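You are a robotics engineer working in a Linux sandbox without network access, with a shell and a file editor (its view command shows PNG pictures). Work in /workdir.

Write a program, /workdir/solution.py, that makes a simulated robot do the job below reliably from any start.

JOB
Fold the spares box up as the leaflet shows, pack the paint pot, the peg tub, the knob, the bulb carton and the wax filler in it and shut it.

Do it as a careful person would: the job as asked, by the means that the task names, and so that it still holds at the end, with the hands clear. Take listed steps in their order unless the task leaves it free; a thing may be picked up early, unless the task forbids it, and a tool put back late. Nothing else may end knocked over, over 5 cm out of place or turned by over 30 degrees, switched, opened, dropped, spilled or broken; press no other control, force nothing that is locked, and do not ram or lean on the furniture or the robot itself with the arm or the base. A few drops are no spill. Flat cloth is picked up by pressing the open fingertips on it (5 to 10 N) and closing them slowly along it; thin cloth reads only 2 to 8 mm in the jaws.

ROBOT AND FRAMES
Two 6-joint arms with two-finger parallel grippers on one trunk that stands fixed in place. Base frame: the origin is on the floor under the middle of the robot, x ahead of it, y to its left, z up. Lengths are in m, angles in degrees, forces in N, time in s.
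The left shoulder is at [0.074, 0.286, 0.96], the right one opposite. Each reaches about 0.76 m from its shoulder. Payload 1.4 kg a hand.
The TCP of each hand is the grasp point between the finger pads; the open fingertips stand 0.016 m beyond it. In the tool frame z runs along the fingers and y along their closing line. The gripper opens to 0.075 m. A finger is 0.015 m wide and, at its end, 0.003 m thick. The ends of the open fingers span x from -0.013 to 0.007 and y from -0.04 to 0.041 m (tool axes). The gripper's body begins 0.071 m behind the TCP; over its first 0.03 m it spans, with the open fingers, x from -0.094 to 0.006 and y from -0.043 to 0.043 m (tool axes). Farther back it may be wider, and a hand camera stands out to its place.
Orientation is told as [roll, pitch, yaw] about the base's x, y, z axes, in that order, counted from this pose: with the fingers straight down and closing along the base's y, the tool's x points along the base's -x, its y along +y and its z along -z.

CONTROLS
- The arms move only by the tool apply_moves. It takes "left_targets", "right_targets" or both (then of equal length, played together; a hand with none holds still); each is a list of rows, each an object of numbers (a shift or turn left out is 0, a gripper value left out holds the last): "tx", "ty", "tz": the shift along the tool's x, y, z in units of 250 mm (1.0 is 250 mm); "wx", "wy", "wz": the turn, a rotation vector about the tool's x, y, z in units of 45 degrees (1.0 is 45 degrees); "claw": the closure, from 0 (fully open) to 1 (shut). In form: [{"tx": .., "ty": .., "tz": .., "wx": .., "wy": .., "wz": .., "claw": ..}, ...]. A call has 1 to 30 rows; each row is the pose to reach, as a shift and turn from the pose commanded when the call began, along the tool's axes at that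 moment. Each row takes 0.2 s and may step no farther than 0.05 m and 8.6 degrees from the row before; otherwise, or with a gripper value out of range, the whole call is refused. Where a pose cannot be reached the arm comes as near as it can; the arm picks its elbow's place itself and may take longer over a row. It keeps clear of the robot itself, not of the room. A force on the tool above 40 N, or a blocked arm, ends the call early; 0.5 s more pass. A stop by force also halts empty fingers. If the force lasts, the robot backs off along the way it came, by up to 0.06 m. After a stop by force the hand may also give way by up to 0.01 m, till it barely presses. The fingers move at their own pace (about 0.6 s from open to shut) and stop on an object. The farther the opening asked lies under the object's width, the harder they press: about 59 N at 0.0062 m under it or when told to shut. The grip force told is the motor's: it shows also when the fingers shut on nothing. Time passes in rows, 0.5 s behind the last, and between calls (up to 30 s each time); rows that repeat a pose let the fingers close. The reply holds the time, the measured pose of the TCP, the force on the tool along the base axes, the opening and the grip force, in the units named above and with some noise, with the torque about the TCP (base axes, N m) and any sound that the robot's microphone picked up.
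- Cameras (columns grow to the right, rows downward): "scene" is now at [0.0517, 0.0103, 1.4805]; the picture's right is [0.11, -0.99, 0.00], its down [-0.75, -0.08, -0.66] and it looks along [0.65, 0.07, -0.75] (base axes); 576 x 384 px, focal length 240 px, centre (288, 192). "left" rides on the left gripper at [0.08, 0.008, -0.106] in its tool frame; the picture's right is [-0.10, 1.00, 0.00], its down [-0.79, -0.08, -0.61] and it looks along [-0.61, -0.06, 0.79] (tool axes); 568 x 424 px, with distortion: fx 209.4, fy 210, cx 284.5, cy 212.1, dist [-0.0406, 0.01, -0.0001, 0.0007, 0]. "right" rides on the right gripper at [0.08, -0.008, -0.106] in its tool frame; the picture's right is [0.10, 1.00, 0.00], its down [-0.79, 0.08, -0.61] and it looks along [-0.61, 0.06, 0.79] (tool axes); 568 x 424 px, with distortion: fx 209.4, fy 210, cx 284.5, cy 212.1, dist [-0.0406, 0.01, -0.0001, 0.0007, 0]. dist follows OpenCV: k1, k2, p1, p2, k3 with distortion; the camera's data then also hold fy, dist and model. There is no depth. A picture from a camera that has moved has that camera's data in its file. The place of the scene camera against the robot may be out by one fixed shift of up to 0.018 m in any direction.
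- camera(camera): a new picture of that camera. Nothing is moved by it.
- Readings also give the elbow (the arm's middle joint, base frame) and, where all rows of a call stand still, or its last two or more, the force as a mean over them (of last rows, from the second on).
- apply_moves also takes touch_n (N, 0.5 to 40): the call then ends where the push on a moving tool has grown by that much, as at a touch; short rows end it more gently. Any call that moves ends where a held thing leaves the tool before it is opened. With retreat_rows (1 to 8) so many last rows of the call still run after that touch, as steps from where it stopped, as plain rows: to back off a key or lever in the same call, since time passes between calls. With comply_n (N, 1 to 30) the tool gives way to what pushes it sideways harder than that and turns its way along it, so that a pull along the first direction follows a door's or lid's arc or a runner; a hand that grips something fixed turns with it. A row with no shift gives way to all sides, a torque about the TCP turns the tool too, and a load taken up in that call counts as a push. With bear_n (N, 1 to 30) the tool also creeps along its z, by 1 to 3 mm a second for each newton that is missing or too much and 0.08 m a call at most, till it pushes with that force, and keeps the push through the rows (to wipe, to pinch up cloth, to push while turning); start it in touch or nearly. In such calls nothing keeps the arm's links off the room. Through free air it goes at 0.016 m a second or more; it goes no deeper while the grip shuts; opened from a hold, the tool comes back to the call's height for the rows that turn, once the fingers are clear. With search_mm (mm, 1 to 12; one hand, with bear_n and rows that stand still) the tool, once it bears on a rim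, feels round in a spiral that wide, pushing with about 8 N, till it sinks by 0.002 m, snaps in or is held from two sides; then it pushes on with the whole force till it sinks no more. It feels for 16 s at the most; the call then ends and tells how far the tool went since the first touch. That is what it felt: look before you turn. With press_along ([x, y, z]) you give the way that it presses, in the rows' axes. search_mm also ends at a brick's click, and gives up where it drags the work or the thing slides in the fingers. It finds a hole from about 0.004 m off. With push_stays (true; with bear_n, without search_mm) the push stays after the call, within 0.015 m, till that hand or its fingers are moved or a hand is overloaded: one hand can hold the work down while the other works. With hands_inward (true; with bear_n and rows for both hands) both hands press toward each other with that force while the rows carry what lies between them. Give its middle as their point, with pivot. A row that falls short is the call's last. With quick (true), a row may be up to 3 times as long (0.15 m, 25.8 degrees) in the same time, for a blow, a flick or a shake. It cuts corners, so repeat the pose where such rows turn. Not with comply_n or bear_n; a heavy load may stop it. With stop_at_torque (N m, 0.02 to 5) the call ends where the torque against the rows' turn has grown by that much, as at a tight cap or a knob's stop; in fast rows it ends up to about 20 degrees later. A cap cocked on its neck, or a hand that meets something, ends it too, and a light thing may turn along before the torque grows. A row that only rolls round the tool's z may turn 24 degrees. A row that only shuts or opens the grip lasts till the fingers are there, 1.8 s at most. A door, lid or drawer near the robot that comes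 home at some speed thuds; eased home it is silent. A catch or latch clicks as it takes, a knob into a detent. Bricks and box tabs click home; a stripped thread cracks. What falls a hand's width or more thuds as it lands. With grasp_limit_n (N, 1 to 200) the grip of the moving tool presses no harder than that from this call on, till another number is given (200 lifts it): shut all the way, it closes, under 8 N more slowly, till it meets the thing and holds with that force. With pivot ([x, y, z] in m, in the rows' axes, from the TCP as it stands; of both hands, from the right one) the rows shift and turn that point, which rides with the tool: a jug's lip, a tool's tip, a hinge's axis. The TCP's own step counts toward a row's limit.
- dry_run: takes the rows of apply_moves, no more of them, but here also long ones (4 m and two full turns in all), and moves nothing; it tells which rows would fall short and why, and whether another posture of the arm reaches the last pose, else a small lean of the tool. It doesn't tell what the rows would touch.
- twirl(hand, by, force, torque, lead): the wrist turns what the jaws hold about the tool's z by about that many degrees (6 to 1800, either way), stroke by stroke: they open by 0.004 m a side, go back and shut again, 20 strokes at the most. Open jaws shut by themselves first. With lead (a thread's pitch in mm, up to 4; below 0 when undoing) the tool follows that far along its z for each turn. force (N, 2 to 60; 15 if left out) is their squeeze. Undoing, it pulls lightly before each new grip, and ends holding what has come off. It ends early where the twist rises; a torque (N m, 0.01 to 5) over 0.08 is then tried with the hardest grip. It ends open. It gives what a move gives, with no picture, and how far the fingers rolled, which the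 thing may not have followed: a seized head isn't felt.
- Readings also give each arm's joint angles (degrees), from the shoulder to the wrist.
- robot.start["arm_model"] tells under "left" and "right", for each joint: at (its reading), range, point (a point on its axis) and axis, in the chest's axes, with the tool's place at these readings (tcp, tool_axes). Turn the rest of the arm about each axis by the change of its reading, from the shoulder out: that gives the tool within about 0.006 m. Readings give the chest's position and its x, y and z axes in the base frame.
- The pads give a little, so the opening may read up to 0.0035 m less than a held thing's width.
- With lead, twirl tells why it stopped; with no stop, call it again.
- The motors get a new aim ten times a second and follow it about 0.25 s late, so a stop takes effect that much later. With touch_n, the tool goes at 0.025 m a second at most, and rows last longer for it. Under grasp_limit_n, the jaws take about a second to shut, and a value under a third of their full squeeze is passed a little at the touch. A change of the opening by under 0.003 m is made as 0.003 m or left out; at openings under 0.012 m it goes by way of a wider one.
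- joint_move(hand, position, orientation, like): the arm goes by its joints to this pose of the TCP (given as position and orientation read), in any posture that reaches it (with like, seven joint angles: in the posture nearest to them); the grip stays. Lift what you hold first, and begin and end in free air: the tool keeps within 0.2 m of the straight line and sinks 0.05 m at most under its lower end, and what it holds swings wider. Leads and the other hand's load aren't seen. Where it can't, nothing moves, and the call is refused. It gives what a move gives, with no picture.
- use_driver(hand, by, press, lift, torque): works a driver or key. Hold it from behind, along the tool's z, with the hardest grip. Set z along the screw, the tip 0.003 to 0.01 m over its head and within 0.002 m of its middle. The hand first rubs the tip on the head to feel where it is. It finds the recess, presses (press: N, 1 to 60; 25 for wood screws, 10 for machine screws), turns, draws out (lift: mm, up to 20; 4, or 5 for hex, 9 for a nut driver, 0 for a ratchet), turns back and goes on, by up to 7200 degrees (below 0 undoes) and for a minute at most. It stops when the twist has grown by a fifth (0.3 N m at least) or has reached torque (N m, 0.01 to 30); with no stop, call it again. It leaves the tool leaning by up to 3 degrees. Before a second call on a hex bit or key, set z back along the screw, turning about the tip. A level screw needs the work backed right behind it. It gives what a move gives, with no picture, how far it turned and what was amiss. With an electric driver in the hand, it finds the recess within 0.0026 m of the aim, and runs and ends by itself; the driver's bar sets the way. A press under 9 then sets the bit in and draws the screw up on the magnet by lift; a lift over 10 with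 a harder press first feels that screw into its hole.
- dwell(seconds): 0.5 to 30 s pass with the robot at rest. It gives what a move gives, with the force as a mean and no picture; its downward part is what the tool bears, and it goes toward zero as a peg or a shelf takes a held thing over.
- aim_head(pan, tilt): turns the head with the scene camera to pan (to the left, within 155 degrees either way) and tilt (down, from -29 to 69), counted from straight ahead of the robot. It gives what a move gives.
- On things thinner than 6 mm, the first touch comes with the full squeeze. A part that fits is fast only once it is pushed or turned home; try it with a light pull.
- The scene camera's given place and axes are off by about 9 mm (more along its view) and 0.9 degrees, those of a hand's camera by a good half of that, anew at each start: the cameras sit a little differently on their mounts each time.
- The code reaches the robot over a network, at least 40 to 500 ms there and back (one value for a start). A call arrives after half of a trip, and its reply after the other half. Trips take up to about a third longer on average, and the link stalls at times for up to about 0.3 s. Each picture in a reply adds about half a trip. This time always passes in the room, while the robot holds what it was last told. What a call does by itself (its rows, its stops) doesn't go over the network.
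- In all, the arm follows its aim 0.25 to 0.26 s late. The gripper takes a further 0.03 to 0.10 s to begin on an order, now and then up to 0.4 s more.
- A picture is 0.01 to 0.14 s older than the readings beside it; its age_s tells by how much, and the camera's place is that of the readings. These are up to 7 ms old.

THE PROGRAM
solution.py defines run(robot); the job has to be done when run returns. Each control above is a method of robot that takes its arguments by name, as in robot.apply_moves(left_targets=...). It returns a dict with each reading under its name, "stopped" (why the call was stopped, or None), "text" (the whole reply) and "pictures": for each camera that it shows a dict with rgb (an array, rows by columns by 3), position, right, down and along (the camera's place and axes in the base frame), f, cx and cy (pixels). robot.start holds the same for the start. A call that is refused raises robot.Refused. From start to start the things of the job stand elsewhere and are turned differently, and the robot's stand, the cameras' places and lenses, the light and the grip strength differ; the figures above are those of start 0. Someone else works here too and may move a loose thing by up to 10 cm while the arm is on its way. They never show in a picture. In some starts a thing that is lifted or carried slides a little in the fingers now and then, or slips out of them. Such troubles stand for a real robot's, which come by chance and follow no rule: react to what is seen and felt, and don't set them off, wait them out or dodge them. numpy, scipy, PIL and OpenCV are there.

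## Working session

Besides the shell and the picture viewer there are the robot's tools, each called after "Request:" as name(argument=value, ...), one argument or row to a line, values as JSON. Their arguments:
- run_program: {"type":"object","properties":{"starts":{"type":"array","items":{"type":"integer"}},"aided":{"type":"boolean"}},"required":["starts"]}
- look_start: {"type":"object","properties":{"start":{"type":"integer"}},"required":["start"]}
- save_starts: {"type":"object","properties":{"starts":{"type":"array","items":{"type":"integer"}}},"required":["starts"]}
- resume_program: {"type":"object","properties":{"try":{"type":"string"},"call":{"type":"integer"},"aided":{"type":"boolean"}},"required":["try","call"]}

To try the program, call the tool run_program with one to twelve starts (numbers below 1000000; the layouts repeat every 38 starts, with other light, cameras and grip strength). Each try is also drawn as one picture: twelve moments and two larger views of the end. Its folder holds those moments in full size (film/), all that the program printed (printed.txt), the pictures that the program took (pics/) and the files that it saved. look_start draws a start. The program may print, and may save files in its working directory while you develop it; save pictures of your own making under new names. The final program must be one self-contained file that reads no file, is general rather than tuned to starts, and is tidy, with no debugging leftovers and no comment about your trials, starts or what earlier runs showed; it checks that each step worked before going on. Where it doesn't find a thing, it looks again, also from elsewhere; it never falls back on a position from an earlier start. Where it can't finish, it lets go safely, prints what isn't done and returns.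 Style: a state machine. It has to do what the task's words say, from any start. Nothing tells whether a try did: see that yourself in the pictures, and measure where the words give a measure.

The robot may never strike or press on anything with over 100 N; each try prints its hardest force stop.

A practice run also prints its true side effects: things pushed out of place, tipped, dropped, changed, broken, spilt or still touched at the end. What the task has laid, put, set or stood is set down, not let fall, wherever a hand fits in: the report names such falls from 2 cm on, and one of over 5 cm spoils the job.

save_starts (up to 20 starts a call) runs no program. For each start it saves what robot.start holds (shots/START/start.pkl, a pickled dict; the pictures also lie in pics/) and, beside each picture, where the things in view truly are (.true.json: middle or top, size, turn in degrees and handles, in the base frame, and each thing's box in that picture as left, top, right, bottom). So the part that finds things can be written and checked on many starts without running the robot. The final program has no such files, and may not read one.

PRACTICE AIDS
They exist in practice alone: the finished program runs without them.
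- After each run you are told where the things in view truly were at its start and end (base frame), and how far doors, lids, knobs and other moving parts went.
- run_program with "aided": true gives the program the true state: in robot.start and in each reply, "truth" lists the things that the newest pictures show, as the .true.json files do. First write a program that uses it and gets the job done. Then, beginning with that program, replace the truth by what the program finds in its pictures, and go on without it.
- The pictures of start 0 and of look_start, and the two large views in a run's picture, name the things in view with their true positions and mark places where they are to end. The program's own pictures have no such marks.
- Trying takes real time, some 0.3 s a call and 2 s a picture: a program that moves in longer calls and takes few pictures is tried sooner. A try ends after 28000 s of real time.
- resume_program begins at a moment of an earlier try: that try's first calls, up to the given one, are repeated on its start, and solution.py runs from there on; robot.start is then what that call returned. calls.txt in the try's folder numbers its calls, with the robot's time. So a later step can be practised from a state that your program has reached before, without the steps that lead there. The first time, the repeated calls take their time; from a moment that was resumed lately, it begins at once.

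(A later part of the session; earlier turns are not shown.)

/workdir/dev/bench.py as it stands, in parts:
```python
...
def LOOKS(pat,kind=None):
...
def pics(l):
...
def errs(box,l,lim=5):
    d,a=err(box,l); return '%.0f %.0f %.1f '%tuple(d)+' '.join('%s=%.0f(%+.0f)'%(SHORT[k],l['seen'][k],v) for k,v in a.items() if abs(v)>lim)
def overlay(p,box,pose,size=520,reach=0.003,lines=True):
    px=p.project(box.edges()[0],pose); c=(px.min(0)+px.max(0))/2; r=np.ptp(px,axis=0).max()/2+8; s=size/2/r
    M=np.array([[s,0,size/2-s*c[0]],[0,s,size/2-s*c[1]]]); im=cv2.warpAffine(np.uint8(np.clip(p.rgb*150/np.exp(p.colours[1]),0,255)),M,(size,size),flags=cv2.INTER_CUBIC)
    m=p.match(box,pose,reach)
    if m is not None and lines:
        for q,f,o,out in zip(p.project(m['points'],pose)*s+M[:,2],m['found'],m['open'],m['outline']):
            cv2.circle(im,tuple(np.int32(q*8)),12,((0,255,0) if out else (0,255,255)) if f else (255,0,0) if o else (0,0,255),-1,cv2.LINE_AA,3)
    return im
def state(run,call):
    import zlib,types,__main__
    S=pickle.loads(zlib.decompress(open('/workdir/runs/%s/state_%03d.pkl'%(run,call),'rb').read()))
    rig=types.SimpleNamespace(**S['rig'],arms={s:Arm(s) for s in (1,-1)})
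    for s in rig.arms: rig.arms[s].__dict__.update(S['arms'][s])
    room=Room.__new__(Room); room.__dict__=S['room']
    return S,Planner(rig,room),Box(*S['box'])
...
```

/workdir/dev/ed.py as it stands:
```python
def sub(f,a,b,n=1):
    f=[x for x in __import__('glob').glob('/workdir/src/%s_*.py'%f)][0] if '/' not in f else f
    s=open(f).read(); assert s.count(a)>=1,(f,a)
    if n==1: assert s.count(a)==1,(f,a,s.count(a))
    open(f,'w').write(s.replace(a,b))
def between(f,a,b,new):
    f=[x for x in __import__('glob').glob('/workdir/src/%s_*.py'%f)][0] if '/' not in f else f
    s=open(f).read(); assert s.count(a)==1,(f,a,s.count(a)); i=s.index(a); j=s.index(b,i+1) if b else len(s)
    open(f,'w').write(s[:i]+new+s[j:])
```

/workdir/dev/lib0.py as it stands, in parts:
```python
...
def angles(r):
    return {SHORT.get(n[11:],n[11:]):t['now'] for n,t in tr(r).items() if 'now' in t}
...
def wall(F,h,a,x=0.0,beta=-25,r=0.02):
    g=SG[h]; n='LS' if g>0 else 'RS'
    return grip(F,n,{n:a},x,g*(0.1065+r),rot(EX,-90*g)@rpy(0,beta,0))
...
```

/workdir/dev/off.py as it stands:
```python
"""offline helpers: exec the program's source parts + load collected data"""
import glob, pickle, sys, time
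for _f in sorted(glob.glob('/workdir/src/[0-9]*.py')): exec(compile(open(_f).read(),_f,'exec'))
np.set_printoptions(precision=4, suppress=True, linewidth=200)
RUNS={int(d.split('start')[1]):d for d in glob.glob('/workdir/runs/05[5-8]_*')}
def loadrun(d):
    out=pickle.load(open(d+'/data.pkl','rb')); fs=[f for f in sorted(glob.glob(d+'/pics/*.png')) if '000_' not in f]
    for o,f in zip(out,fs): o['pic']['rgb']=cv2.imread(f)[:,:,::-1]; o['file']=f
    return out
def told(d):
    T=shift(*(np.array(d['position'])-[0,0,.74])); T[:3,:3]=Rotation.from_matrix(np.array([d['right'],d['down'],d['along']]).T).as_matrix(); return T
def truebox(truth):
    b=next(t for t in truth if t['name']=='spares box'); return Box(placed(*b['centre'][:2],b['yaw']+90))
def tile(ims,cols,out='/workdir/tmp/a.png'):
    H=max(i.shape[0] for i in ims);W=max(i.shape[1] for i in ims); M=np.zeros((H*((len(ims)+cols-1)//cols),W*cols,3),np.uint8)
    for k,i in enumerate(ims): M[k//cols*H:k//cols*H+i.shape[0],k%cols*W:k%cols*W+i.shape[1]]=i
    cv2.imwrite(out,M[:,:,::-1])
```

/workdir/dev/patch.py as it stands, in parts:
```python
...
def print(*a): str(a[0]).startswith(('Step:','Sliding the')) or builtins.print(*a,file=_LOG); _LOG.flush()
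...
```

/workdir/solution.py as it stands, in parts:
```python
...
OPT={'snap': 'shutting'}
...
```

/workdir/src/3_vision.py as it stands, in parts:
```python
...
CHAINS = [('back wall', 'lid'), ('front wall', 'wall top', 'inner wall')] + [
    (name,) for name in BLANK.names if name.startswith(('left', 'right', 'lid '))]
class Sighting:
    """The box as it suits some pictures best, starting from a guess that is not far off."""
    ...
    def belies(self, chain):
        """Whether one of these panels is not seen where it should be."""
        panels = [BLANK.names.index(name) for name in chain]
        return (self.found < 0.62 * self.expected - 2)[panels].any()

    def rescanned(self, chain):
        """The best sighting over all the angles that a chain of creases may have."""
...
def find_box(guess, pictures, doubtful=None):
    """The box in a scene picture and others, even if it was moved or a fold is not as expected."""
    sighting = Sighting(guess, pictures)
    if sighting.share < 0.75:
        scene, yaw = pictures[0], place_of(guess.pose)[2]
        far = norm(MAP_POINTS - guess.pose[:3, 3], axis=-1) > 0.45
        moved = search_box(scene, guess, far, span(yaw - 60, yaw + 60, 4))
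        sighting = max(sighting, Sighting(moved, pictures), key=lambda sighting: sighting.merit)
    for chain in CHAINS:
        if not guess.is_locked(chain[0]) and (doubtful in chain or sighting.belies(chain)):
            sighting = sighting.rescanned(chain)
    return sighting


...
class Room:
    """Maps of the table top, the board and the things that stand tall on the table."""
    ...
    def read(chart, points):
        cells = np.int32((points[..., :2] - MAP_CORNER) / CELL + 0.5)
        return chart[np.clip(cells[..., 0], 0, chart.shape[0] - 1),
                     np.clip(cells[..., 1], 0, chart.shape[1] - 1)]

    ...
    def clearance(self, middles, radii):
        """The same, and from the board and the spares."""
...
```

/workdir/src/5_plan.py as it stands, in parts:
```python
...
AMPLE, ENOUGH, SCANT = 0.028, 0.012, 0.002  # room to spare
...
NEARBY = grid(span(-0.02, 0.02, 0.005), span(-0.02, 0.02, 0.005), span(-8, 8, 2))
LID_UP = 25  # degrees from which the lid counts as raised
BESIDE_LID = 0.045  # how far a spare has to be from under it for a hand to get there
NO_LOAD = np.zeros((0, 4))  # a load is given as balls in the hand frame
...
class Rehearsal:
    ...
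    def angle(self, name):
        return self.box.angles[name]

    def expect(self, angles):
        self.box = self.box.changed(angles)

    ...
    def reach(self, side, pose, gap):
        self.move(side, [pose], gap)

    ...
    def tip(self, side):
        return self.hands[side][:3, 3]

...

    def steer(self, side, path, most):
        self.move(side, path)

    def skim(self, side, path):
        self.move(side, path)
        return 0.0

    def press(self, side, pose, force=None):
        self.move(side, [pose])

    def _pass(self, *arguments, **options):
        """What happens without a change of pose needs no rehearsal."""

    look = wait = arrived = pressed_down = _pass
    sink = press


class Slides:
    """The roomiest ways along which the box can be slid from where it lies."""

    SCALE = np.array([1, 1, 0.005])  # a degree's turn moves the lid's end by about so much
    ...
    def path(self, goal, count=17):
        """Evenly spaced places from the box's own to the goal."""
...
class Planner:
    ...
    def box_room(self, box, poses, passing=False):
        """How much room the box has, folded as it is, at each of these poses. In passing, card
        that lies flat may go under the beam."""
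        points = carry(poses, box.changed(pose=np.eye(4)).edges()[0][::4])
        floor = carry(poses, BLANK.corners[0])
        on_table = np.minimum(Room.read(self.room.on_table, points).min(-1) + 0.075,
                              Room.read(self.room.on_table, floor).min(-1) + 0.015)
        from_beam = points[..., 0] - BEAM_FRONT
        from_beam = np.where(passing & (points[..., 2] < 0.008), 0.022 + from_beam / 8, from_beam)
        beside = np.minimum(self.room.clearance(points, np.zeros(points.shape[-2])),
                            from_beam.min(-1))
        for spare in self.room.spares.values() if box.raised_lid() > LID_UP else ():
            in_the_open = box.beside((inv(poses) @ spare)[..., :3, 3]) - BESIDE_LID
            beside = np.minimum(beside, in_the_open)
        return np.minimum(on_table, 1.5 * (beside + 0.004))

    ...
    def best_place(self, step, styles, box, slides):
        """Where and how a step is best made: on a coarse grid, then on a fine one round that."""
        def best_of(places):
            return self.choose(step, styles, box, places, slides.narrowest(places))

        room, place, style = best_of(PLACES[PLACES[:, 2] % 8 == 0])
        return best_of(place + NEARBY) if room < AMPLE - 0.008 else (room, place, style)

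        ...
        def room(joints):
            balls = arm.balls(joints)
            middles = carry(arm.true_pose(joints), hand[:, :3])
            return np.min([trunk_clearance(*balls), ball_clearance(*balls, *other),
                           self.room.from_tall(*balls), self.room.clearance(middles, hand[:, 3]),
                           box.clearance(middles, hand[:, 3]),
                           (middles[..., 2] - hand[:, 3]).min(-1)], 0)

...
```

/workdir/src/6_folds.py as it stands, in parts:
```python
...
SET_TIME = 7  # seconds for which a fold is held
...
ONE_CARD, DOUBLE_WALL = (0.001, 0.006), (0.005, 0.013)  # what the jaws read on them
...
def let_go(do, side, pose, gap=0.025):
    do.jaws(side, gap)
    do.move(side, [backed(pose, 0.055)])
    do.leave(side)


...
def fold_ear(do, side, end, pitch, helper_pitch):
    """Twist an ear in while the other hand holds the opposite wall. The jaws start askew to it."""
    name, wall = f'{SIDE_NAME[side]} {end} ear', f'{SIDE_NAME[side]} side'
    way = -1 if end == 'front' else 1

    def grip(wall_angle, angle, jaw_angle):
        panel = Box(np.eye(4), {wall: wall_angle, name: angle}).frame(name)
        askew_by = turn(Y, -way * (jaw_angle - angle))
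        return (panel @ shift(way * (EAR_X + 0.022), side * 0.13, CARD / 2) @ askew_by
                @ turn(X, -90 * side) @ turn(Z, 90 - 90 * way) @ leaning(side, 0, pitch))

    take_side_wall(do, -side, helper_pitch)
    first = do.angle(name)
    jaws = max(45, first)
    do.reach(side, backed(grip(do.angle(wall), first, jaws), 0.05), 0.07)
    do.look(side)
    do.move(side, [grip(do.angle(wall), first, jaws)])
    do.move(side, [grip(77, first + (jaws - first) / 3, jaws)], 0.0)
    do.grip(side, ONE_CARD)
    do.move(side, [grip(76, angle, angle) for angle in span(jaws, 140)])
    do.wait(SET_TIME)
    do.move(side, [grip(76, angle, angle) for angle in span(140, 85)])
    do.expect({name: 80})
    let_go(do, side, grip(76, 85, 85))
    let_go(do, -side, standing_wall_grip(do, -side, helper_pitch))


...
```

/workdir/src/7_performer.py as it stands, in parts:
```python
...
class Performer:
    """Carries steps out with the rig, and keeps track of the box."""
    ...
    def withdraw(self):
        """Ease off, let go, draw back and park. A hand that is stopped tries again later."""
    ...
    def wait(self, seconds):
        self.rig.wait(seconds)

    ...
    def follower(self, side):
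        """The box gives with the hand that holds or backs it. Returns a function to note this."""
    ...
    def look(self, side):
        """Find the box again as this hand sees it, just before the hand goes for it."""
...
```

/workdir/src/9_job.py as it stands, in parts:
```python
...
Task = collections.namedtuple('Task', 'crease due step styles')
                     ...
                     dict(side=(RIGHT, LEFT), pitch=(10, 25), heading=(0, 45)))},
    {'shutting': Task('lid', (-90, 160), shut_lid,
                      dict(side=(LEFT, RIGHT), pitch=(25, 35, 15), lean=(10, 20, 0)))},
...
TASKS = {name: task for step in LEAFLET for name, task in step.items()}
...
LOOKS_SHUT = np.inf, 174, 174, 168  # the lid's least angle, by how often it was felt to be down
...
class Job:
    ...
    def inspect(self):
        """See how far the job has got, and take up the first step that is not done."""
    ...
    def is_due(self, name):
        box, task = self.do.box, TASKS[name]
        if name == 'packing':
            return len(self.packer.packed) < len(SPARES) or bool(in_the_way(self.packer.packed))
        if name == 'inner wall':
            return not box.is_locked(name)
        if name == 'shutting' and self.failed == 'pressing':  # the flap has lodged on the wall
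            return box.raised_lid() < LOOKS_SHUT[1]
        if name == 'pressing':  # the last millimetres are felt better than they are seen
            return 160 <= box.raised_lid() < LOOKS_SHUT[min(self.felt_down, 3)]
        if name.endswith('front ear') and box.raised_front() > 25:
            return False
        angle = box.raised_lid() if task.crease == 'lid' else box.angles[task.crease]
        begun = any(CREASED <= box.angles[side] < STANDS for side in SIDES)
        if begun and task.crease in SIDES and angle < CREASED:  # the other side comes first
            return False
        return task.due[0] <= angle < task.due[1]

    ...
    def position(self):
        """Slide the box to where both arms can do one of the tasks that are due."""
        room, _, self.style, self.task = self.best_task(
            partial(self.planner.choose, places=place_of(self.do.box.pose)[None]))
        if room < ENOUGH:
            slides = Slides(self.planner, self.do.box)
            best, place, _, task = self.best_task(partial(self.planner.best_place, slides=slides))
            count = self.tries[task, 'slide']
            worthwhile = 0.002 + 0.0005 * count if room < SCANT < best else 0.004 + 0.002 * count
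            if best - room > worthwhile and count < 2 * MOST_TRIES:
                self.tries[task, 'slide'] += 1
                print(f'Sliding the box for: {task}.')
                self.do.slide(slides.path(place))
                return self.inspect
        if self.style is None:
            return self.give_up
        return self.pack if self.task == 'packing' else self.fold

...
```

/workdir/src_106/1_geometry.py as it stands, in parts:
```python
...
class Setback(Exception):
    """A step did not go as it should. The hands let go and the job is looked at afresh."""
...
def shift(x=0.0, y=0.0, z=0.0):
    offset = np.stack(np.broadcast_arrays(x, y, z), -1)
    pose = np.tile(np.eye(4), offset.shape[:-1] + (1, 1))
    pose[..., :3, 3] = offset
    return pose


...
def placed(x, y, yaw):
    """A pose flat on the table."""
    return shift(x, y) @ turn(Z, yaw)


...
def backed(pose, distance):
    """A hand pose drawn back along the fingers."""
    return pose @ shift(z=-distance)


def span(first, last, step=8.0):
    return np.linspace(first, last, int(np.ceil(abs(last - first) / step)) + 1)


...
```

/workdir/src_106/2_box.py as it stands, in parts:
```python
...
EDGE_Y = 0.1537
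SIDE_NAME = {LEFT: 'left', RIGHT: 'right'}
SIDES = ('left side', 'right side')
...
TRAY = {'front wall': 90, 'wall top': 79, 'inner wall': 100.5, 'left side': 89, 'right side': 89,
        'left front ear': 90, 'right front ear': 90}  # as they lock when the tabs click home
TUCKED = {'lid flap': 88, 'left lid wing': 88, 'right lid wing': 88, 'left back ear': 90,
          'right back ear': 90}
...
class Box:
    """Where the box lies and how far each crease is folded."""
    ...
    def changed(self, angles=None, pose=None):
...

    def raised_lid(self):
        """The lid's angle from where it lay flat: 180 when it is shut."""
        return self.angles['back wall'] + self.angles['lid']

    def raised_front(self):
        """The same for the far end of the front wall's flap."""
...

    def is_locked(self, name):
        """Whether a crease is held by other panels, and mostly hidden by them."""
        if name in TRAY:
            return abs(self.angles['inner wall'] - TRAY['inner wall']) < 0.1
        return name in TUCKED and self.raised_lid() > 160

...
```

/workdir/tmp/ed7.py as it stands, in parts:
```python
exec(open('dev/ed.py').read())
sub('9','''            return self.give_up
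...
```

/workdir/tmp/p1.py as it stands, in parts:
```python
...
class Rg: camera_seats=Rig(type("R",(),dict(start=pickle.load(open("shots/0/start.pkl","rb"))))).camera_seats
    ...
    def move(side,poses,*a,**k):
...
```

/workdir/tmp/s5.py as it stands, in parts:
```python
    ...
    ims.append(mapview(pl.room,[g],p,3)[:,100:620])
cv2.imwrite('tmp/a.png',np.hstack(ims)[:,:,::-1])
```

```bash
cd /workdir; python3 - <<'E'
exec(open('dev/ed.py').read())
sub('5',"""        beside = np.minimum(self.room.clearance(points, np.zeros(points.shape[-2])),
                            from_beam.min(-1))
""","""        to_board = Room.read(self.room.to_board, points)
        from_board = np.maximum(np.maximum(to_board, to_board / 2), 3 * (points[..., 2] - 0.025))
        beside = np.minimum(self.room.clearance(points, np.zeros(points.shape[-2])),
                            np.minimum(from_beam, from_board).min(-1))
""")
sub('5',"""        that lies flat may go under the beam.\"\"\"
""","""        that lies flat may go under the beam. A shut box may lie anywhere.\"\"\"
        if box.raised_lid() > LID_DOWN and not passing:
            return np.full(len(poses), AMPLE)
""")
sub('5',"""LID_UP = 25  # degrees from which the lid counts as raised
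""","")
sub('2',"""SIDE_NAME = {""","""LID_UP, LID_DOWN = 25, 160  # degrees from which the lid counts as raised, and its flap as in
SIDE_NAME = {""")
sub('2',"self.raised_lid() > 160","self.raised_lid() > LID_DOWN")
sub('9',"Task('lid', (-90, 160), shut_lid,","Task('lid', (-90, LID_DOWN), shut_lid,")
sub('9',"return 160 <= box.raised_lid()","return LID_DOWN <= box.raised_lid()")
sub('9',"0.002 + 0.0005 * count","0.002 + 0.001 * count")
E
cat > tmp/s6.py <<'E'
exec(open('/workdir/dev/bench.py').read())
run='107_start258'
for c,names in ((47,['right side']),(209,['left side']),(334,['left back ear','left front ear','right front ear','right back ear']),(479,['right back ear']),(664,['lid flap','right lid wing']),(982,['right lid wing']),(1060,['right lid wing further'])):
    S,pl,box=state(run,c); sl=Slides(pl,box)
    for n in names:
        r,place,style=pl.best_place(TASKS[n].step,TASKS[n].styles,box,sl); path=sl.path(place)
        print(c,n,'room %.0f'%(r*1e3),place,style and list(style.values()),'box %.0f'%(1e3*pl.box_room(box,placed(*place)[None])[0]),'path min %.0f'%(1e3*sl.room_at(path[1:]).min()),flush=True)
E
OMP_NUM_THREADS=1 python3 tmp/s6.py; cat tmp/p1.py
```

```text
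47 right side room 1 [ 0.3783  0.2517 38.    ] [38, 0, 15, 0] box 20 path min 32
209 left side room 8 [ 0.382   0.1943 24.    ] [8, 0, 40, -0.045] box 19 path min 29
334 left back ear room 21 [ 0.382   0.2417 32.    ] [-20, 20] box 21 path min 41
334 left front ear room 20 [ 0.438   0.2559 16.    ] [-20, 20] box 71 path min 40
334 right front ear room 28 [0.4567 0.2417 8.    ] [10, 20] box 43 path min 40
334 right back ear room 2 [0.3633 0.2517 2.    ] [20, 20] box 10 path min 10
479 right back ear room 2 [0.3633 0.2376 2.    ] [20, 20] box 2 path min 2
664 lid flap room 6 [ 0.3173  0.1087 54.    ] [38, 1, ('front', 0)] box 10 path min 10
664 right lid wing room 3 [  0.2873   0.2559 -16.    ] [30, 0, ('side', 5)] box 10 path min 10
982 right lid wing room 3 [  0.2873   0.2559 -16.    ] [30, 0, ('side', 5)] box 10 path min 10
1060 right lid wing further room 28 [  0.3447   0.28   -40.    ] [1, 30] box 52 path min 34
exec(open('dev/off.py').read())
import traceback
rooms=pickle.load(open('tmp/rooms.pkl','rb')); errs=pickle.load(open('tmp/errs.pkl','rb'))
AFTER={'left side':{'left side':79},'right side':{'right side':79},'front wall':{'front wall':40},'inner wall':{'front wall':90,'wall top':80,'inner wall':100,'left side':89,'right side':89,'left front ear':90,'right front ear':90},'back wall':{'back wall':42},'lid flap':{'lid flap':68},'packing':{},'lid':{},'left lid wing':{'left lid wing':87},'right lid wing':{'right lid wing':87}}
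SH={'left side':'LS','right side':'RS','left front ear':'LFE','right front ear':'RFE','left back ear':'LBE','right back ear':'RBE','front wall':'FW','inner wall':'IW','back wall':'BW','lid flap':'TK','left lid wing':'LW','right lid wing':'RW','packing':'PK','shutting':'LID'}
class Rg: camera_seats=Rig(type("R",(),dict(start=pickle.load(open("shots/0/start.pkl","rb"))))).camera_seats
def setup(k):
    rig=Rg(); rig.arms={s:Arm(s) for s in (1,-1)}
    for s in (1,-1): rig.arms[s].__dict__=errs[k][s]
    room=Room.__new__(Room); room.__dict__=copy.deepcopy(rooms[k][0]); return Planner(rig,room),Box(rooms[k][1])
def why(pl,box,n,place,style):
    P=placed(*place); r=Rehearsal(box); lines=[]; mv=r.move
    def move(side,poses,*a,**k):
        n0=len(r.moments); mv(side,poses,*a,**k); f=[x for x in traceback.extract_stack() if '6_folds' in x.filename or '5b' in x.filename][-1]; lines.extend(['%s:%d'%(f.name[:8],f.lineno)]*(len(r.moments)-n0))
    r.move=move; TASKS[n].step(r,**style); out=[(pl.box_room(box,P[None])[0],'box')]
    for (side,h,gap,o),ln in zip(r.moments,lines):
        H=(P@h)[None]; O=parked_pose(-side) if o is None else (P@o)[None]; a=pl.arms[side]; j,re=a.reach(H); b=a.balls(j); ob=pl.arms[-side].balls(pl.arms[-side].reach(O)[0]); hand=hand_balls(gap); m=carry(H,hand[:,:3])
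        st=np.minimum(j-JOINT_RANGE[0],JOINT_RANGE[1]-j)[0]; t='LR'[side<0]+' '+ln+' '
        out+=[(re[0],t+('j%d'%(st.argmin()+1) if abs(st.min()*METRES_PER_DEGREE-re[0])<1e-6 else 'far')),(trunk_clearance(*b)[0]-.004,t+'trunk'),(ball_clearance(*b,*ob)[0]-.008,t+'arm'),(pl.room.clearance(carry(H,hand[:,:3]),hand[:,3])[0],t+'room'),(np.where(m[...,2]<.008,Room.read(pl.room.on_table,m),1).min(),t+'edge')]
    out.sort(); seen=[]; 
    for v,t in out:
        if v<out[0][0]+.008 and (t[0],t.split()[-1]) not in [(u[0],u.split()[-1]) for _,u in seen]: seen.append((v,t))
    return '; '.join('%s %d'%(t,round(v*1e3)) for v,t in seen[:4])
def plan(k,steps=99,verbose=False):
    pl,box=setup(k)
    if steps<0:
        box=box.changed(TRAY|{'left back ear':82,'right back ear':82},placed(*pl.choose(lambda do:0,{},box,PLACES)[1])); steps=99
    if 1: job=Job.__new__(Job); job.planner=pl; job.do=Rg(); out='%d: '%k; job.tries=collections.Counter(); job.made={'pressing'}
    for step in LEAFLET[:steps]:
        job.do.box=box; job.due=[n for n in step if n=='packing' or job.is_due(n)]
        while job.due:
            job.do.box=box; sl=Slides(pl,box); room,place,style,n=job.best_task(partial(pl.best_place,slides=sl)); ok=''
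            try:
                for it in range(4):
                    if distance_between(place,place_of(box.pose))<.003: break
                    box=box.changed(pose=placed(*pl.slide_holds(box,(Slides(pl,box) if it else sl).path(place))[-1][-1]))
            except Setback as e: ok='!'+str(e)[:12]
            if verbose>1 or verbose and (room<.012 or ok): out+='\n %s %d %s %s %s %s'%(SH.get(n,n),round(room*1e3),np.int32(place*[100,100,1]),list((style or {}).values()),ok,why(pl,box,n,place,style) if style else '')
            elif room<.012 or ok: out+='%s %d%s, '%(SH.get(n,n),round(room*1e3),ok)
            r=Rehearsal(box); style and TASKS[n].step(r,**style); box=box.changed(r.box.angles if style else AFTER.get(n,{n:82}),placed(*place)); (job.due.remove(n) if n=='packing' or not style or not job.__setattr__('do',job.do) and not (setattr(job.do,'box',box) or job.is_due(n)) else 0)
            if n=='packing': pl.room.spares={}
    return out
if __name__=='__main__':
    from multiprocessing import Pool
    ks=[int(a) for a in sys.argv[1:] if a.isdigit()] or range(38); st=[int(a[1:]) for a in sys.argv[1:] if a[0]=='s']
    with Pool(2) as p: R=p.starmap(plan,[(k,st[0] if st else 99,sum(a.count('v') for a in sys.argv[1:])) for k in ks],1)
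    print('fine:',*[r[:-2] for r in R if r.endswith(': ')]); print('\n'.join(r for r in R if not r.endswith(': ')))
```

```bash
cd /workdir; python3 - <<'E'
exec(open('dev/ed.py').read())
sub('/workdir/tmp/p1.py',"job.made={'pressing'}","job.failed=None; job.felt_down=1")
sub('5',"""        to_board = Room.read(self.room.to_board, points)
        from_board = np.maximum(np.maximum(to_board, to_board / 2), 3 * (points[..., 2] - 0.025))
""","""        to_board = Room.read(self.room.to_board, points)  # low card would shove the board along
        from_board = np.max([to_board, to_board / 2, 3 * (points[..., 2] - 0.025)], 0)
""")
sub('6',"""    first = do.angle(name)
    jaws = max(45, first)
    do.reach(side, backed(grip(do.angle(wall), first, jaws), 0.05), 0.07)
    do.look(side)
    do.move(side, [grip(do.angle(wall), first, jaws)])
    do.move(side, [grip(77, first + (jaws - first) / 3, jaws)], 0.0)
    do.grip(side, ONE_CARD)
    do.move(side, [grip(76, angle, angle) for angle in span(jaws, 140)])
    do.wait(SET_TIME)
    do.move(side, [grip(76, angle, angle) for angle in span(140, 85)])
    do.expect({name: 80})
    let_go(do, side, grip(76, 85, 85))
""","""    first, upright = do.angle(name), 90 if do.box.is_locked(wall) else 76
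    jaws = max(45, first)
    do.reach(side, backed(grip(do.angle(wall), first, jaws), 0.05), 0.07)
    do.look(side)
    do.move(side, [grip(do.angle(wall), first, jaws)])
    do.move(side, [grip(upright + 1, first + (jaws - first) / 3, jaws)], 0.0)
    do.grip(side, ONE_CARD)
    do.move(side, [grip(upright, angle, angle) for angle in span(jaws, 140)])
    do.wait(SET_TIME)
    do.move(side, [grip(upright, angle, angle) for angle in span(140, 85)])
    do.expect({name: 80})
    let_go(do, side, grip(upright, 85, 85))
""")
between('7',"    def steer(","    def skim(",'''    def steer(self, side, path, most):
        """Bring the fingertips down a path, against springy card, by aiming beyond each pose: by
        so much at the most, or more towards the lid. Where the card lands on a wall and holds them
        up, they go back and come down again a little farther towards the lid."""
        follow, lead, at, farther = self.follower(-side), np.zeros(3), 0, 0.0
        while at < len(path):
            pose = shift(farther) @ path[at]
            for _ in range(4):
                self.move(side, [shift(*lead) @ pose], step=0.008)
                follow()
                miss = pose[:3, 3] - self.tip(side)
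                lead = np.clip(lead + 0.8 * miss, -most, [0.03 + farther, most, most])
                if norm(miss) < 0.002:
                    break
            if miss[2] < -0.005 and farther < 0.01:
                at, farther, lead[2] = max(at - 2, 0), farther + 0.004, 0.0
            else:
                at += 1

''')
E
(OMP_NUM_THREADS=1 timeout 560 python3 tmp/p1.py 30 5 20 26 33 36 > tmp/p1.out 2>&1); cat tmp/p1.out; sed -n '/^def roll_front_wall/,/^def fold_lid_flap/p' src/6_folds.py
```

```text
fine: 5 36
30: RS 2, LS 8, LS 8, RBE 3, RW 3, LW 10, TK 2, BW 4, 
20: RS 12, RBE 9, TK 10, RW 8, 
26: LID 10, 
33: RS 8, RW 1, 
def roll_front_wall(do, side, lean, helper_pitch):
    """Roll the front flap over the ears and pinch it home. Both side walls are stood upright
    first, as a leaning one holds its ear so high that the flap would catch on it."""
    tip = partial(at_flap, side, lean)
    take_side_wall(do, -side, helper_pitch)
    do.move(-side, [wall_grip(-side, 90, helper_pitch)])
    do.reach(side, tip(-0.03, 0.08, 0, 0.15), 0.0)
    do.move(side, [tip(-0.03, 0.036, 0, y) for y in (0.15, 0.107, 0.107)], step=0.012)
    do.move(side, [tip(-0.03, z, 0, 0.14) for z in (0.04, 0.1)])
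    meet_flap = meet_bent_flap if do.box.raised_front() > 85 else meet_straight_flap
    do.lever(side, meet_flap(do, side, tip), 0.01, 28)
    do.expect({'front wall': 90, 'wall top': 80, 'inner wall': 45})
    for gap in (0.03, 0.021):  # with the outer finger on the wall, the inner one cannot slip off
        do.jaws(side, gap)
        do.press(side, tip(gap - 0.078, 0.022, gap), 8)
    do.move(side, [tip(-0.058, 0.018, 0.021)], step=0.008)
    let_go(do, -side, wall_grip(-side, 90, helper_pitch))
    click_inner_wall(do, side, lean)


def click_inner_wall(do, side, lean):
    """Pinch the double wall, and let the pads creep down it: they drag the tabs home."""
    low = raised(front_grip(side, lean, 0.055), -0.007)
    do.grip(side, (DOUBLE_WALL[0], 0.03))
    for squeeze in (15, 12, 20, 20):
        do.jaws(side, 0.028)
        do.sink(side, low)
        if do.pinch(side, 0.0088):
            do.jaws(side, 0.0, squeeze)
            for force in span(squeeze, 1.65 * squeeze, 3.5):
                do.press(side, low, force)
                if do.heard('click') or do.tip(side)[2] < 0.005:
                    break
            do.move(side, [low], step=0.008)
        if do.heard('click'):
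            break
    else:
        raise Setback('the tabs did not click home')
    do.expect(TRAY)
    let_go(do, side, low, 0.03)


def fold_lid_flap(do, name, pitch, holder, share):
```

```bash
cd /workdir; cat > tmp/s7.py <<'E'
exec(open('/workdir/dev/bench.py').read())
SPRUNG={'front wall':50,'wall top':44,'inner wall':55,'left side':79,'right side':79,'left front ear':82,'right front ear':82}
def one(l):
    P=pics(l); P=[p for p in P if p.side is None][:1]+[p for p in P if p.side][:2]; g=Box(*l['before']); s=Sighting(g,P)
    if s.share>0.8 and not s.belies(CHAINS[1]): return None
    s=find_box(g,P); o=find_box(s.box.changed(SPRUNG),P)
    return '%s trueFW %.0f share %.2f merit %.0f belies %d | share %.2f merit %.0f front %.0f %s'%(l['name'],l['true'].angles['front wall'],s.share,s.merit,s.belies(CHAINS[1]),o.share,o.merit,o.box.raised_front(),errs(o.box,l) if l['true'].angles['front wall']<80 else '')
L=[l for l in LOOKS('107*','inspect')+LOOKS('097*','inspect') if Box(*l['before']).is_locked('inner wall')]
L=[l for l in L if not ('s254' in l['name'] and l['pics'][-1]['call']>740)]
from multiprocessing import Pool
with Pool(2) as p: R=p.map(one,L,4)
print(len(L)); print('\n'.join(r for r in R if r))
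E
OMP_NUM_THREADS=1 timeout 570 python3 tmp/s7.py | cut -c1-170 | head -50
```

```text
(no output)
```

```bash
cd /workdir; python3 - <<'E'
s=open('tmp/s7.py').read()
s=s[:s.index("L=[l for l in LOOKS")]+'''
cv2.setNumThreads(1)
L=[l for l in LOOKS('107_start254','inspect') if 660<l['pics'][-1]['call']<740]+[l for l in LOOKS('107_start2[3467][138]','inspect') if Box(*l['before']).is_locked('inner wall')][::4]
print(len(L),flush=True)
for l in L:
    r=one(l)
    if r: print(r,flush=True)
'''
open('tmp/s7.py','w').write(s)
E
OMP_NUM_THREADS=1 timeout 100 python3 tmp/s7.py > tmp/s7.out; cut -c1-190 tmp/s7.out
```

```text
29
107_s254#687 trueFW 52 share 0.65 merit 209 belies 1 | share 0.90 merit 371 front 151 3 -1 -0.3 LFE=82(-14) FW=52(-5) RFE=82(-82)
107_s254#711 trueFW 18 share 0.61 merit 165 belies 1 | share 0.85 merit 387 front 112 -5 3 -0.4 FW=18(-5) WT=43(+12) IW=54(-11)
107_s254#727 trueFW 18 share 0.61 merit 163 belies 1 | share 0.85 merit 397 front 112 -5 2 -0.3 FW=18(-6) WT=43(+14) IW=54(-13)
107_s231#462 trueFW 90 share 0.91 merit 479 belies 1 | share 0.93 merit 480 front 185 
107_s231#554 trueFW 90 share 0.85 merit 417 belies 1 | share 0.84 merit 384 front 131 
107_s231#633 trueFW 90 share 0.84 merit 402 belies 1 | share 0.89 merit 467 front 275 
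107_s231#725 trueFW 90 share 0.82 merit 370 belies 1 | share 0.90 merit 437 front 267 
107_s231#820 trueFW 90 share 0.82 merit 361 belies 1 | share 0.88 merit 445 front 274 
107_s233#467 trueFW 90 share 0.83 merit 293 belies 1 | share 0.88 merit 339 front 251 
107_s233#560 trueFW 90 share 0.90 merit 392 belies 1 | share 0.93 merit 410 front 256 
107_s233#640 trueFW 90 share 0.87 merit 453 belies 1 | share 0.86 merit 463 front 174 
107_s233#738 trueFW 90 share 0.85 merit 406 belies 1 | share 0.89 merit 399 front 171 
107_s233#829 trueFW 90 share 0.86 merit 422 belies 1 | share 0.91 merit 447 front 169 
107_s233#1061 trueFW 90 share 0.81 merit 361 belies 1 | share 0.82 merit 413 front 274 
107_s248#632 trueFW 90 share 0.85 merit 357 belies 1 | share 0.84 merit 363 front 279 
107_s248#816 trueFW 90 share 0.82 merit 394 belies 1 | share 0.87 merit 409 front 180 
```

```bash
cd /workdir; python3 - <<'E'
exec(open('dev/ed.py').read())
sub('2',"""TUCKED = {""","""SPRUNG = TRAY | {'front wall': 50, 'wall top': 44, 'inner wall': 55, 'left side': 79,
                 'right side': 79}  # and as they stand when the tabs have come out again
TUCKED = {""")
sub('3',"""    for chain in CHAINS:
        if not guess.is_locked""","""    if guess.is_locked('inner wall') and sighting.share < 0.72:
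        sprung = find_box(sighting.box.changed(SPRUNG), pictures)
        if sprung.merit > sighting.merit + 110 and sprung.box.raised_front() < 200:
            return sprung
    for chain in CHAINS:
        if not guess.is_locked""")
E
cat > tmp/e7.py <<'E'

def experiment(job,do,r):
    print('new further'); TASKS[job.task].step(do,**job.style); do.inspect('right back ear')
    print('old further'); ol=Box.is_locked; import inspect as I
    def locked(self,name): return False if traceback.extract_stack()[-2].name=='fold_ear' else ol(self,name)
    Box.is_locked=locked
    try: TASKS[job.task].step(do,**job.style)
    except Setback as e: print(e); do.withdraw()
    Box.is_locked=ol
    OPT['until']='packing'; job.run(job.inspect)
E
cat > tmp/e8.py <<'E'

def experiment(job,do,r):
    st=Performer.steer
    def steer(self,*a):
        self.box=self.box.changed(pose=self.box.pose@shift(-OPT.get('short',0)/1000)); return st(self,*a)
    Performer.steer=steer
    job.run(job.fold)
E
dev/build resume=107_start195:855 exp=tmp/e8.py snap=shutting short=5
```

```text
/workdir/runs/107_start195/state_855.pkl fold
```

Request:
resume_program(
  try="107_start195",
  call=855,
  aided=true,
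)

```text
start 195: the program ran to its end; ended at 2116 s after 184 calls; force stops 0; side effects: none; picture: runs/108_start195/film.png
truly, at the start (base frame, m): spares box middle [0.411, 0.16, 0.741], turned -59.0 degrees; paint pot middle [0.542, -0.094, 0.77], turned 60.0 degrees; spares box inside top [0.412, 0.161, 0.743], turned -59.0 degrees; peg tub middle [0.603, -0.033, 0.765], turned 60.0 degrees; knob middle [0.617, -0.138, 0.766], turned 60.0 degrees; bulb carton middle [0.684, -0.082, 0.768], turned 68.0 degrees; wax filler middle [0.716, -0.173, 0.762], turned 55.0 degrees; spares box front wall middle [0.325, 0.108, 0.741], turned to -0.0 degrees (shut 90.0, open 0.0); spares box wall top middle [0.302, 0.094, 0.741], turned to -0.0 degrees (shut 90.0, open 0.0); spares box inner wall middle [0.28, 0.08, 0.741], turned to 0.0 degrees (shut 90.0, open 0.0); spares box right front ear middle [0.391, -0.005, 0.741], turned to -0.0 degrees (shut 90.0, open 0.0); spares box left front ear middle [0.256, 0.218, 0.741], turned to -0.0 degrees (shut 90.0, open 0.0); spares box right side middle [0.478, 0.049, 0.741], turned to 0.0 degrees (shut 90.0, open 0.0); spares box left side middle [0.343, 0.271, 0.741], turned to 0.0 degrees (shut 90.0, open 0.0); spares box back wall middle [0.496, 0.212, 0.741], turned to -0.0 degrees (shut 90.0, open 0.0); spares box right back ear middle [0.563, 0.101, 0.741], turned to 0.0 degrees (shut 90.0, open 0.0)
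truly, at the end (base frame, m): spares box inside top [0.456, 0.035, 0.743], turned -114.0 degrees; box leaflet middle [0.35, 0.608, 0.873], turned -56.0 degrees
truly, parts that move: spares box front wall turns from 90 (shut) to 0 (open) degrees: -0 at the start, -0 to 90.9 on the way, 89.4 at the end; spares box wall top turns from 90 (shut) to 0 (open) degrees: -0 at the start, -0 to 98.3 on the way, 82.6 at the end; spares box inner wall turns from 90 (shut) to 0 (open) degrees: 0 at the start, 0 to 108 on the way, 96.5 at the end; spares box right front ear turns from 90 (shut) to 0 (open) degrees: -0 at the start, -1.4 to 139.3 on the way, 89.6 at the end; spares box left front ear turns from 90 (shut) to 0 (open) degrees: -0 at the start, -1.8 to 138.1 on the way, 89.6 at the end; spares box right side turns from 90 (shut) to 0 (open) degrees: 0 at the start, 0 to 135.2 on the way, 89.7 at the end; spares box left side turns from 90 (shut) to 0 (open) degrees: 0 at the start, 0 to 135.7 on the way, 89.7 at the end; spares box back wall turns from 90 (shut) to 0 (open) degrees: -0 at the start, -0.2 to 90.5 on the way, 87.5 at the end
```

```bash
cd /workdir; grep -v -E "find |lever" runs/108_start195/log.txt | cut -c1-130 | sed 's/move //; s/  */ /g; s/steer:[0-9]* //'
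```

```text
== shutting #856 t=1911 (0.448 0.021 -25.6) -1 25 20
 look #861 (0.452 0.023 -25.1) err -4 -5 -0.2 RW=87(+5) LS=89 WT=80 IW=99 FW=90 LBE=85 RBE=85 
 #863 take:46 L lag[2 2 3] g36 F[-1 0 0] RFE=90
 #865 grip take:47 L lag[2 2 2] g9 F[0 1 1] 
 look #867 (0.452 0.023 -25.1) err -5 2 0.0 
 #869 push_lid:82 R lag[ 4 -5 1] g0 F[-3 -3 0] TK=70
 #904 shut_lid:99 R lag[-1 1 1] g0 F[-4 0 0] LBE=87 RBE=86 LID=20 TK=56
 #906 shut_lid:1 R lag[ 2 1 -1] g0 F[0 0 0] LID=18
 look #918 (0.451 0.028 -24.6) err -2 -3 -0.2 RW=87(+11) LID=18(-7) TK=56(+18) 
 #954 tuck_flap:21 L lag[-2 1 1] g38 F[-2 0 0] (0.454 0.038 -23.4) 
 look #956 (0.454 0.038 -23.4) err -5 -5 0.3 RW=87(+11) LID=61(+7) TK=57(+10) 
 #958 tuck_flap:23 L lag[ 2 -1 5] g38 F[0 0 2] LID=64 TK=71
 #964 L lag[-1 0 2] g38 F[-1 0 1] LID=67
 #968 L lag[-6 1 0] g38 F[-5 1 1] LID=74 TK=74
 #970 L lag[-9 1 -2] g38 F[-1 0 1] 
 #972 L lag[-11 1 -3] g38 F[-1 1 1] TK=76
 #974 L lag[-12 1 -3] g38 F[-5 0 0] TK=80
 #976 L lag[-13 2 -2] g38 F[0 0 1] LID=78
 #978 L lag[-13 2 7] g38 F[-4 1 8] 
 #980 L lag[-14 2 14] g38 F[-5 3 12] 
 #982 L lag[-13 2 20] g38 F[-6 4 17] 
 #984 L lag[-13 2 20] g38 F[-6 3 16] 
 #986 L lag[-16 2 -4] g38 F[-1 1 1] TK=86
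 #988 L lag[-18 2 -7] g38 F[-2 1 0] TK=88
 #990 L lag[-18 2 -8] g38 F[-3 1 1] LID=75
 #992 L lag[-19 3 -4] g38 F[-2 1 2] TK=90
 #994 L lag[-20 3 -5] g38 F[-1 1 2] LID=78
 #996 L lag[-20 3 3] g38 F[-2 1 6] (0.457 0.036 -24.2) 
 #998 L lag[-20 3 9] g38 F[-4 3 10] 
 #1000 L lag[-19 3 -4] g38 F[-2 1 1] (0.461 0.035 -24.2) LID=89
 #1002 L lag[-22 3 -11] g38 F[-3 0 0] 
 #1004 L lag[-22 2 -11] g38 F[0 1 0] 
 #1008 push press:47 L lag[19 -2 13] g38 F[ 0 -1 2] LID=92 TK=88
 inspect #1020 (0.456 0.032 -24.5) 
== pressing #1020 t=2066 (0.456 0.032 -24.5) 1 0 10
 look #1023 (0.459 0.033 -24.8) 
 inspect #1039 (0.456 0.033 -24.4) 
Done: the box is folded, packed and shut.
END #1039 t=2116 cpu=10
```

```bash
cd /workdir; python3 - <<'E'
exec(open('dev/ed.py').read())
sub('7',"farther < 0.01:","farther < 0.012:")
sub('7',"farther + 0.004, 0.0","farther + 0.005, 0.0")
sub('6',"90 if do.box.is_locked(wall) else 76","87 if do.box.is_locked(wall) else 76")
sub('6',"""    \"\"\"Twist an ear in while the other hand holds the opposite wall. The jaws start askew to it.\"\"\"
""","""    \"\"\"Twist an ear in while the other hand holds the opposite wall. The jaws start askew to it.
    Its own wall is leant out for that, unless this would prise the locked front wall open.\"\"\"
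""")
E
cat > tmp/e8.py <<'E'

def experiment(job,do,r):
    global LOOKS_SHUT
    st=Performer.steer; pd=Performer.pressed_down; n=[0,0]
    def steer(self,*a):
        n[0]+=1; self.box=self.box.changed(pose=self.box.pose@shift(-OPT.get('short',0)/1000*(n[0]==1))); return st(self,*a)
    def pressed_down(self,side,pose,w):
        n[1]+=1; print('tip z',self.tip(side)[2])
        if n[1]==1: raise Setback('forced')
        return pd(self,side,pose,w)
    Performer.steer=steer; Performer.pressed_down=pressed_down; LOOKS_SHUT=(np.inf,185,174,168)
    job.run(job.fold)
E
dev/build resume=107_start195:855 exp=tmp/e8.py short=9
```

```text
/workdir/runs/107_start195/state_855.pkl fold
```

Request:
resume_program(
  try="107_start195",
  call=855,
  aided=true,
)

```text
start 195: the program ran to its end; ended at 2362 s after 234 calls; force stops 0; side effects: none; picture: runs/109_start195/film.png
truly, at the start (base frame, m): spares box middle [0.411, 0.16, 0.741], turned -59.0 degrees; paint pot middle [0.542, -0.094, 0.77], turned 60.0 degrees; spares box inside top [0.412, 0.161, 0.743], turned -59.0 degrees; peg tub middle [0.603, -0.033, 0.765], turned 60.0 degrees; knob middle [0.617, -0.138, 0.766], turned 60.0 degrees; bulb carton middle [0.684, -0.082, 0.768], turned 68.0 degrees; wax filler middle [0.716, -0.173, 0.762], turned 55.0 degrees; spares box front wall middle [0.325, 0.108, 0.741], turned to -0.0 degrees (shut 90.0, open 0.0); spares box wall top middle [0.302, 0.094, 0.741], turned to -0.0 degrees (shut 90.0, open 0.0); spares box inner wall middle [0.28, 0.08, 0.741], turned to 0.0 degrees (shut 90.0, open 0.0); spares box right front ear middle [0.391, -0.005, 0.741], turned to -0.0 degrees (shut 90.0, open 0.0); spares box left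 front ear middle [0.256, 0.218, 0.741], turned to -0.0 degrees (shut 90.0, open 0.0); spares box right side middle [0.478, 0.049, 0.741], turned to 0.0 degrees (shut 90.0, open 0.0); spares box left side middle [0.343, 0.271, 0.741], turned to 0.0 degrees (shut 90.0, open 0.0); spares box back wall middle [0.496, 0.212, 0.741], turned to -0.0 degrees (shut 90.0, open 0.0); spares box right back ear middle [0.563, 0.101, 0.741], turned to 0.0 degrees (shut 90.0, open 0.0)
truly, at the end (base frame, m): spares box inside top [0.421, 0.068, 0.743], turned -34.0 degrees; box leaflet middle [0.35, 0.608, 0.873], turned -56.0 degrees; spares box left lid wing middle [0.338, 0.128, 0.767], turned to 87.8 degrees (shut 90.0, open 0.0)
truly, parts that move: spares box front wall turns from 90 (shut) to 0 (open) degrees: -0 at the start, -0 to 90.6 on the way, 89.4 at the end; spares box wall top turns from 90 (shut) to 0 (open) degrees: -0 at the start, -0 to 83.5 on the way, 83.5 at the end; spares box inner wall turns from 90 (shut) to 0 (open) degrees: 0 at the start, 0 to 100.5 on the way, 95.6 at the end; spares box right front ear turns from 90 (shut) to 0 (open) degrees: -0 at the start, -0 to -0 on the way, -0 at the end; spares box left front ear turns from 90 (shut) to 0 (open) degrees: -0 at the start, -0 to 89.6 on the way, 89.6 at the end; spares box right side turns from 90 (shut) to 0 (open) degrees: 0 at the start, 0 to 89.7 on the way, 89.7 at the end; spares box left side turns from 90 (shut) to 0 (open) degrees: 0 at the start, 0 to 89.9 on the way, 89.8 at the end; spares box back wall turns from 90 (shut) to 0 (open) degrees: -0 at the start, -0 to 90.5 on the way, 87.5 at the end
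```

```bash
cd /workdir; grep -v -E "find |lever" runs/109_start195/log.txt | cut -c1-130 | sed 's/move //; s/  */ /g; s/steer:[0-9]* //'
```

```text
== shutting #856 t=1911 (0.448 0.021 -25.6) -1 25 20
 look #861 (0.451 0.023 -24.9) err -3 -4 -0.1 RW=87(+5) LS=89 WT=80 IW=99 FW=90 LBE=85 RBE=85 
 look #865 (0.451 0.023 -25.4) err -4 2 0.0 
 look #893 (0.452 0.026 -24.8) err -2 -2 -0.3 RW=87(+10) LID=17(-6) RS=89 TK=56(+14) 
 look #913 (0.456 0.035 -23.3) err -5 -3 0.1 RW=87(+10) RBE=90(-6) LID=62(+5) BW=90 LW=87 
 inspect #947 (0.458 0.033 -24.1) err -5 -3 -0.1 RBE=86(+4) LID=52(+24) TK=58(+30) BW=52(+51) 
== pressing #947 t=2047 (0.453 0.030 -24.2) 1 0 10
 look #950 (0.458 0.032 -23.9) err -3 -2 -0.8 LID=52(+19) TK=64(+24) 
tip z 0.034856273214902304
Setback: forced.
== recover #953 t=2066
 inspect #964 (0.458 0.033 -24.0) err -6 -2 -0.2 LID=52(+25) TK=63(+25) BW=48(+55) 
 choose room 28 (0.457 0.089 40) 1 15 20
 look #967 (0.457 0.033 -24.1) err -4 -3 -0.6 LID=54(+22) TK=85 LFE=90 
 inspect #980 (0.455 0.094 39.8) err -4 -1 -0.7 WT=80(-45) IW=99(-48) LID=49 TK=64 BW=39 LFE=90(-10) 
 choose room 23 (0.419 0.050 56) 1 25 20
 look #983 (0.454 0.094 39.8) err 1 1 -1.4 WT=80(-48) IW=99(-50) LFE=90(-10) 
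 inspect #996 (0.414 0.057 56.4) err -2 -1 -0.4 RW=87(+6) WT=80(-46) RBE=84(+13) 
== shutting #996 t=2168 (0.411 0.056 56.1) 1 25 20
 look #1000 (0.414 0.057 56.3) err -2 -5 -0.3 WT=80(-42) IW=99(-58) FW=90(+10) LBE=86(+5) 
 look #1017 (0.418 0.050 54.8) err 1 8 -0.4 WT=80(-42) IW=99(-58) FW=90(+10) LBE=89 LID=76(-9) BW=86(+10) 
 inspect #1051 (0.427 0.066 55.5) err -5 -1 -0.5 WT=80(-28) IW=99(-62) LID=93(-5) TK=87 BW=89 
== pressing #1051 t=2254 (0.422 0.064 55.1) 1 0 25
 look #1054 (0.424 0.065 55.2) FW=88 LS=93 
tip z 0.04294792285476454
tip z 0.047587560655831376
 inspect #1070 (0.421 0.065 55.1) FW=93 LID=89 LS=89 
== pressing #1070 t=2308 (0.421 0.065 55.1) 1 8 10
 look #1073 (0.425 0.064 55.0) FW=88 WT=48 IW=33 
tip z 0.04305899978888421
tip z 0.04887160850548754
 inspect #1089 (0.421 0.066 55.2) FW=93 LID=89 
Done: the box is folded, packed and shut.
END #1089 t=2361 cpu=30
```

```bash
cd /workdir; cat > tmp/s8.py <<'E'
exec(open('/workdir/dev/bench.py').read())
L={l['pics'][-1]['call']:l for l in LOOKS('109*','inspect')}
print(list(L))
for c in sorted(L)[:3]:
    l=L[c]; P=pics(l); P=[P[2],P[0],P[1]]; g=Box(*l['before'])
    def sh(t,s): print(' ',t,'share %.2f merit %.0f'%(s.share,s.merit),errs(s.box,l))
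    print(c,[p.side for p in P]); s=Sighting(g,P); sh('first',s); r=s.rescanned(CHAINS[0]); sh('rescan',r); sh('truth',Sighting(l['true'],P))
    for bw,lid in ((45,20),(50,45),(65,55)): sh('open %d %d'%(bw,lid),Sighting(s.box.changed({'back wall':bw,'lid':lid,'lid flap':62}),P))
    if c==sorted(L)[0]: cv2.imwrite('tmp/a.png',np.hstack([overlay(p,r.box,q,400) for p,q in zip(P,r.poses)])[:,:,::-1])
E
OMP_NUM_THREADS=1 timeout 200 python3 tmp/s8.py | cut -c1-170
```

```text
[947, 964, 980, 996, 1051]
947 [None, 1, -1]
  first share 0.75 merit 332 -6 -3 -0.1 LID=52(+24) TK=58(+30) BW=52(+51)
  rescan share 0.75 merit 332 -6 -3 -0.1 LID=52(+24) TK=58(+30) BW=52(+51)
  truth share 0.73 merit 335 -5 -4 -0.0 RW=87(+6) LS=89(+5) WT=80(-12)
  open 45 20 share 0.60 merit 166 -3 -3 -0.1 RBE=86(+16) LID=52(-48) TK=58(-11)
  open 50 45 share 0.72 merit 332 -4 -3 -0.0 RW=87(+5) RBE=86(+7)
  open 65 55 share 0.55 merit 119 -5 -5 -0.2 RW=87(-6) RBE=86(+12) LID=52(+16) TK=58(-8)
964 [None, 1, -1]
  first share 0.77 merit 344 -7 -2 -0.1 LID=52(+25) TK=63(+25) BW=48(+55)
  rescan share 0.73 merit 349 -5 -2 -0.1 RBE=86(+5)
  truth share 0.75 merit 370 -6 -4 -0.1 RW=87(+5) LS=89(+5) WT=80(-13)
  open 45 20 share 0.73 merit 351 -5 -2 -0.1 RBE=86(+5)
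  open 50 45 share 0.73 merit 349 -5 -2 -0.1 
  open 65 55 share 0.51 merit 73 -6 -7 -0.2 RBE=86(+13) LID=52(+30)
980 [None, -1, 1]
  first share 0.65 merit 181 -7 -2 -0.7 LID=49(+28) TK=64(+24) BW=39(+66)
  rescan share 0.78 merit 400 -6 -2 -0.6 
  truth share 0.80 merit 412 -4 -2 -0.7 WT=80(-11) LFE=90(-9)
  open 45 20 share 0.78 merit 400 -6 -2 -0.6 
  open 50 45 share 0.78 merit 401 -6 -2 -0.6 
  open 65 55 share 0.56 merit 137 -6 3 -0.5 LBE=86(+12) LID=49(+17) LW=86(+7)
```

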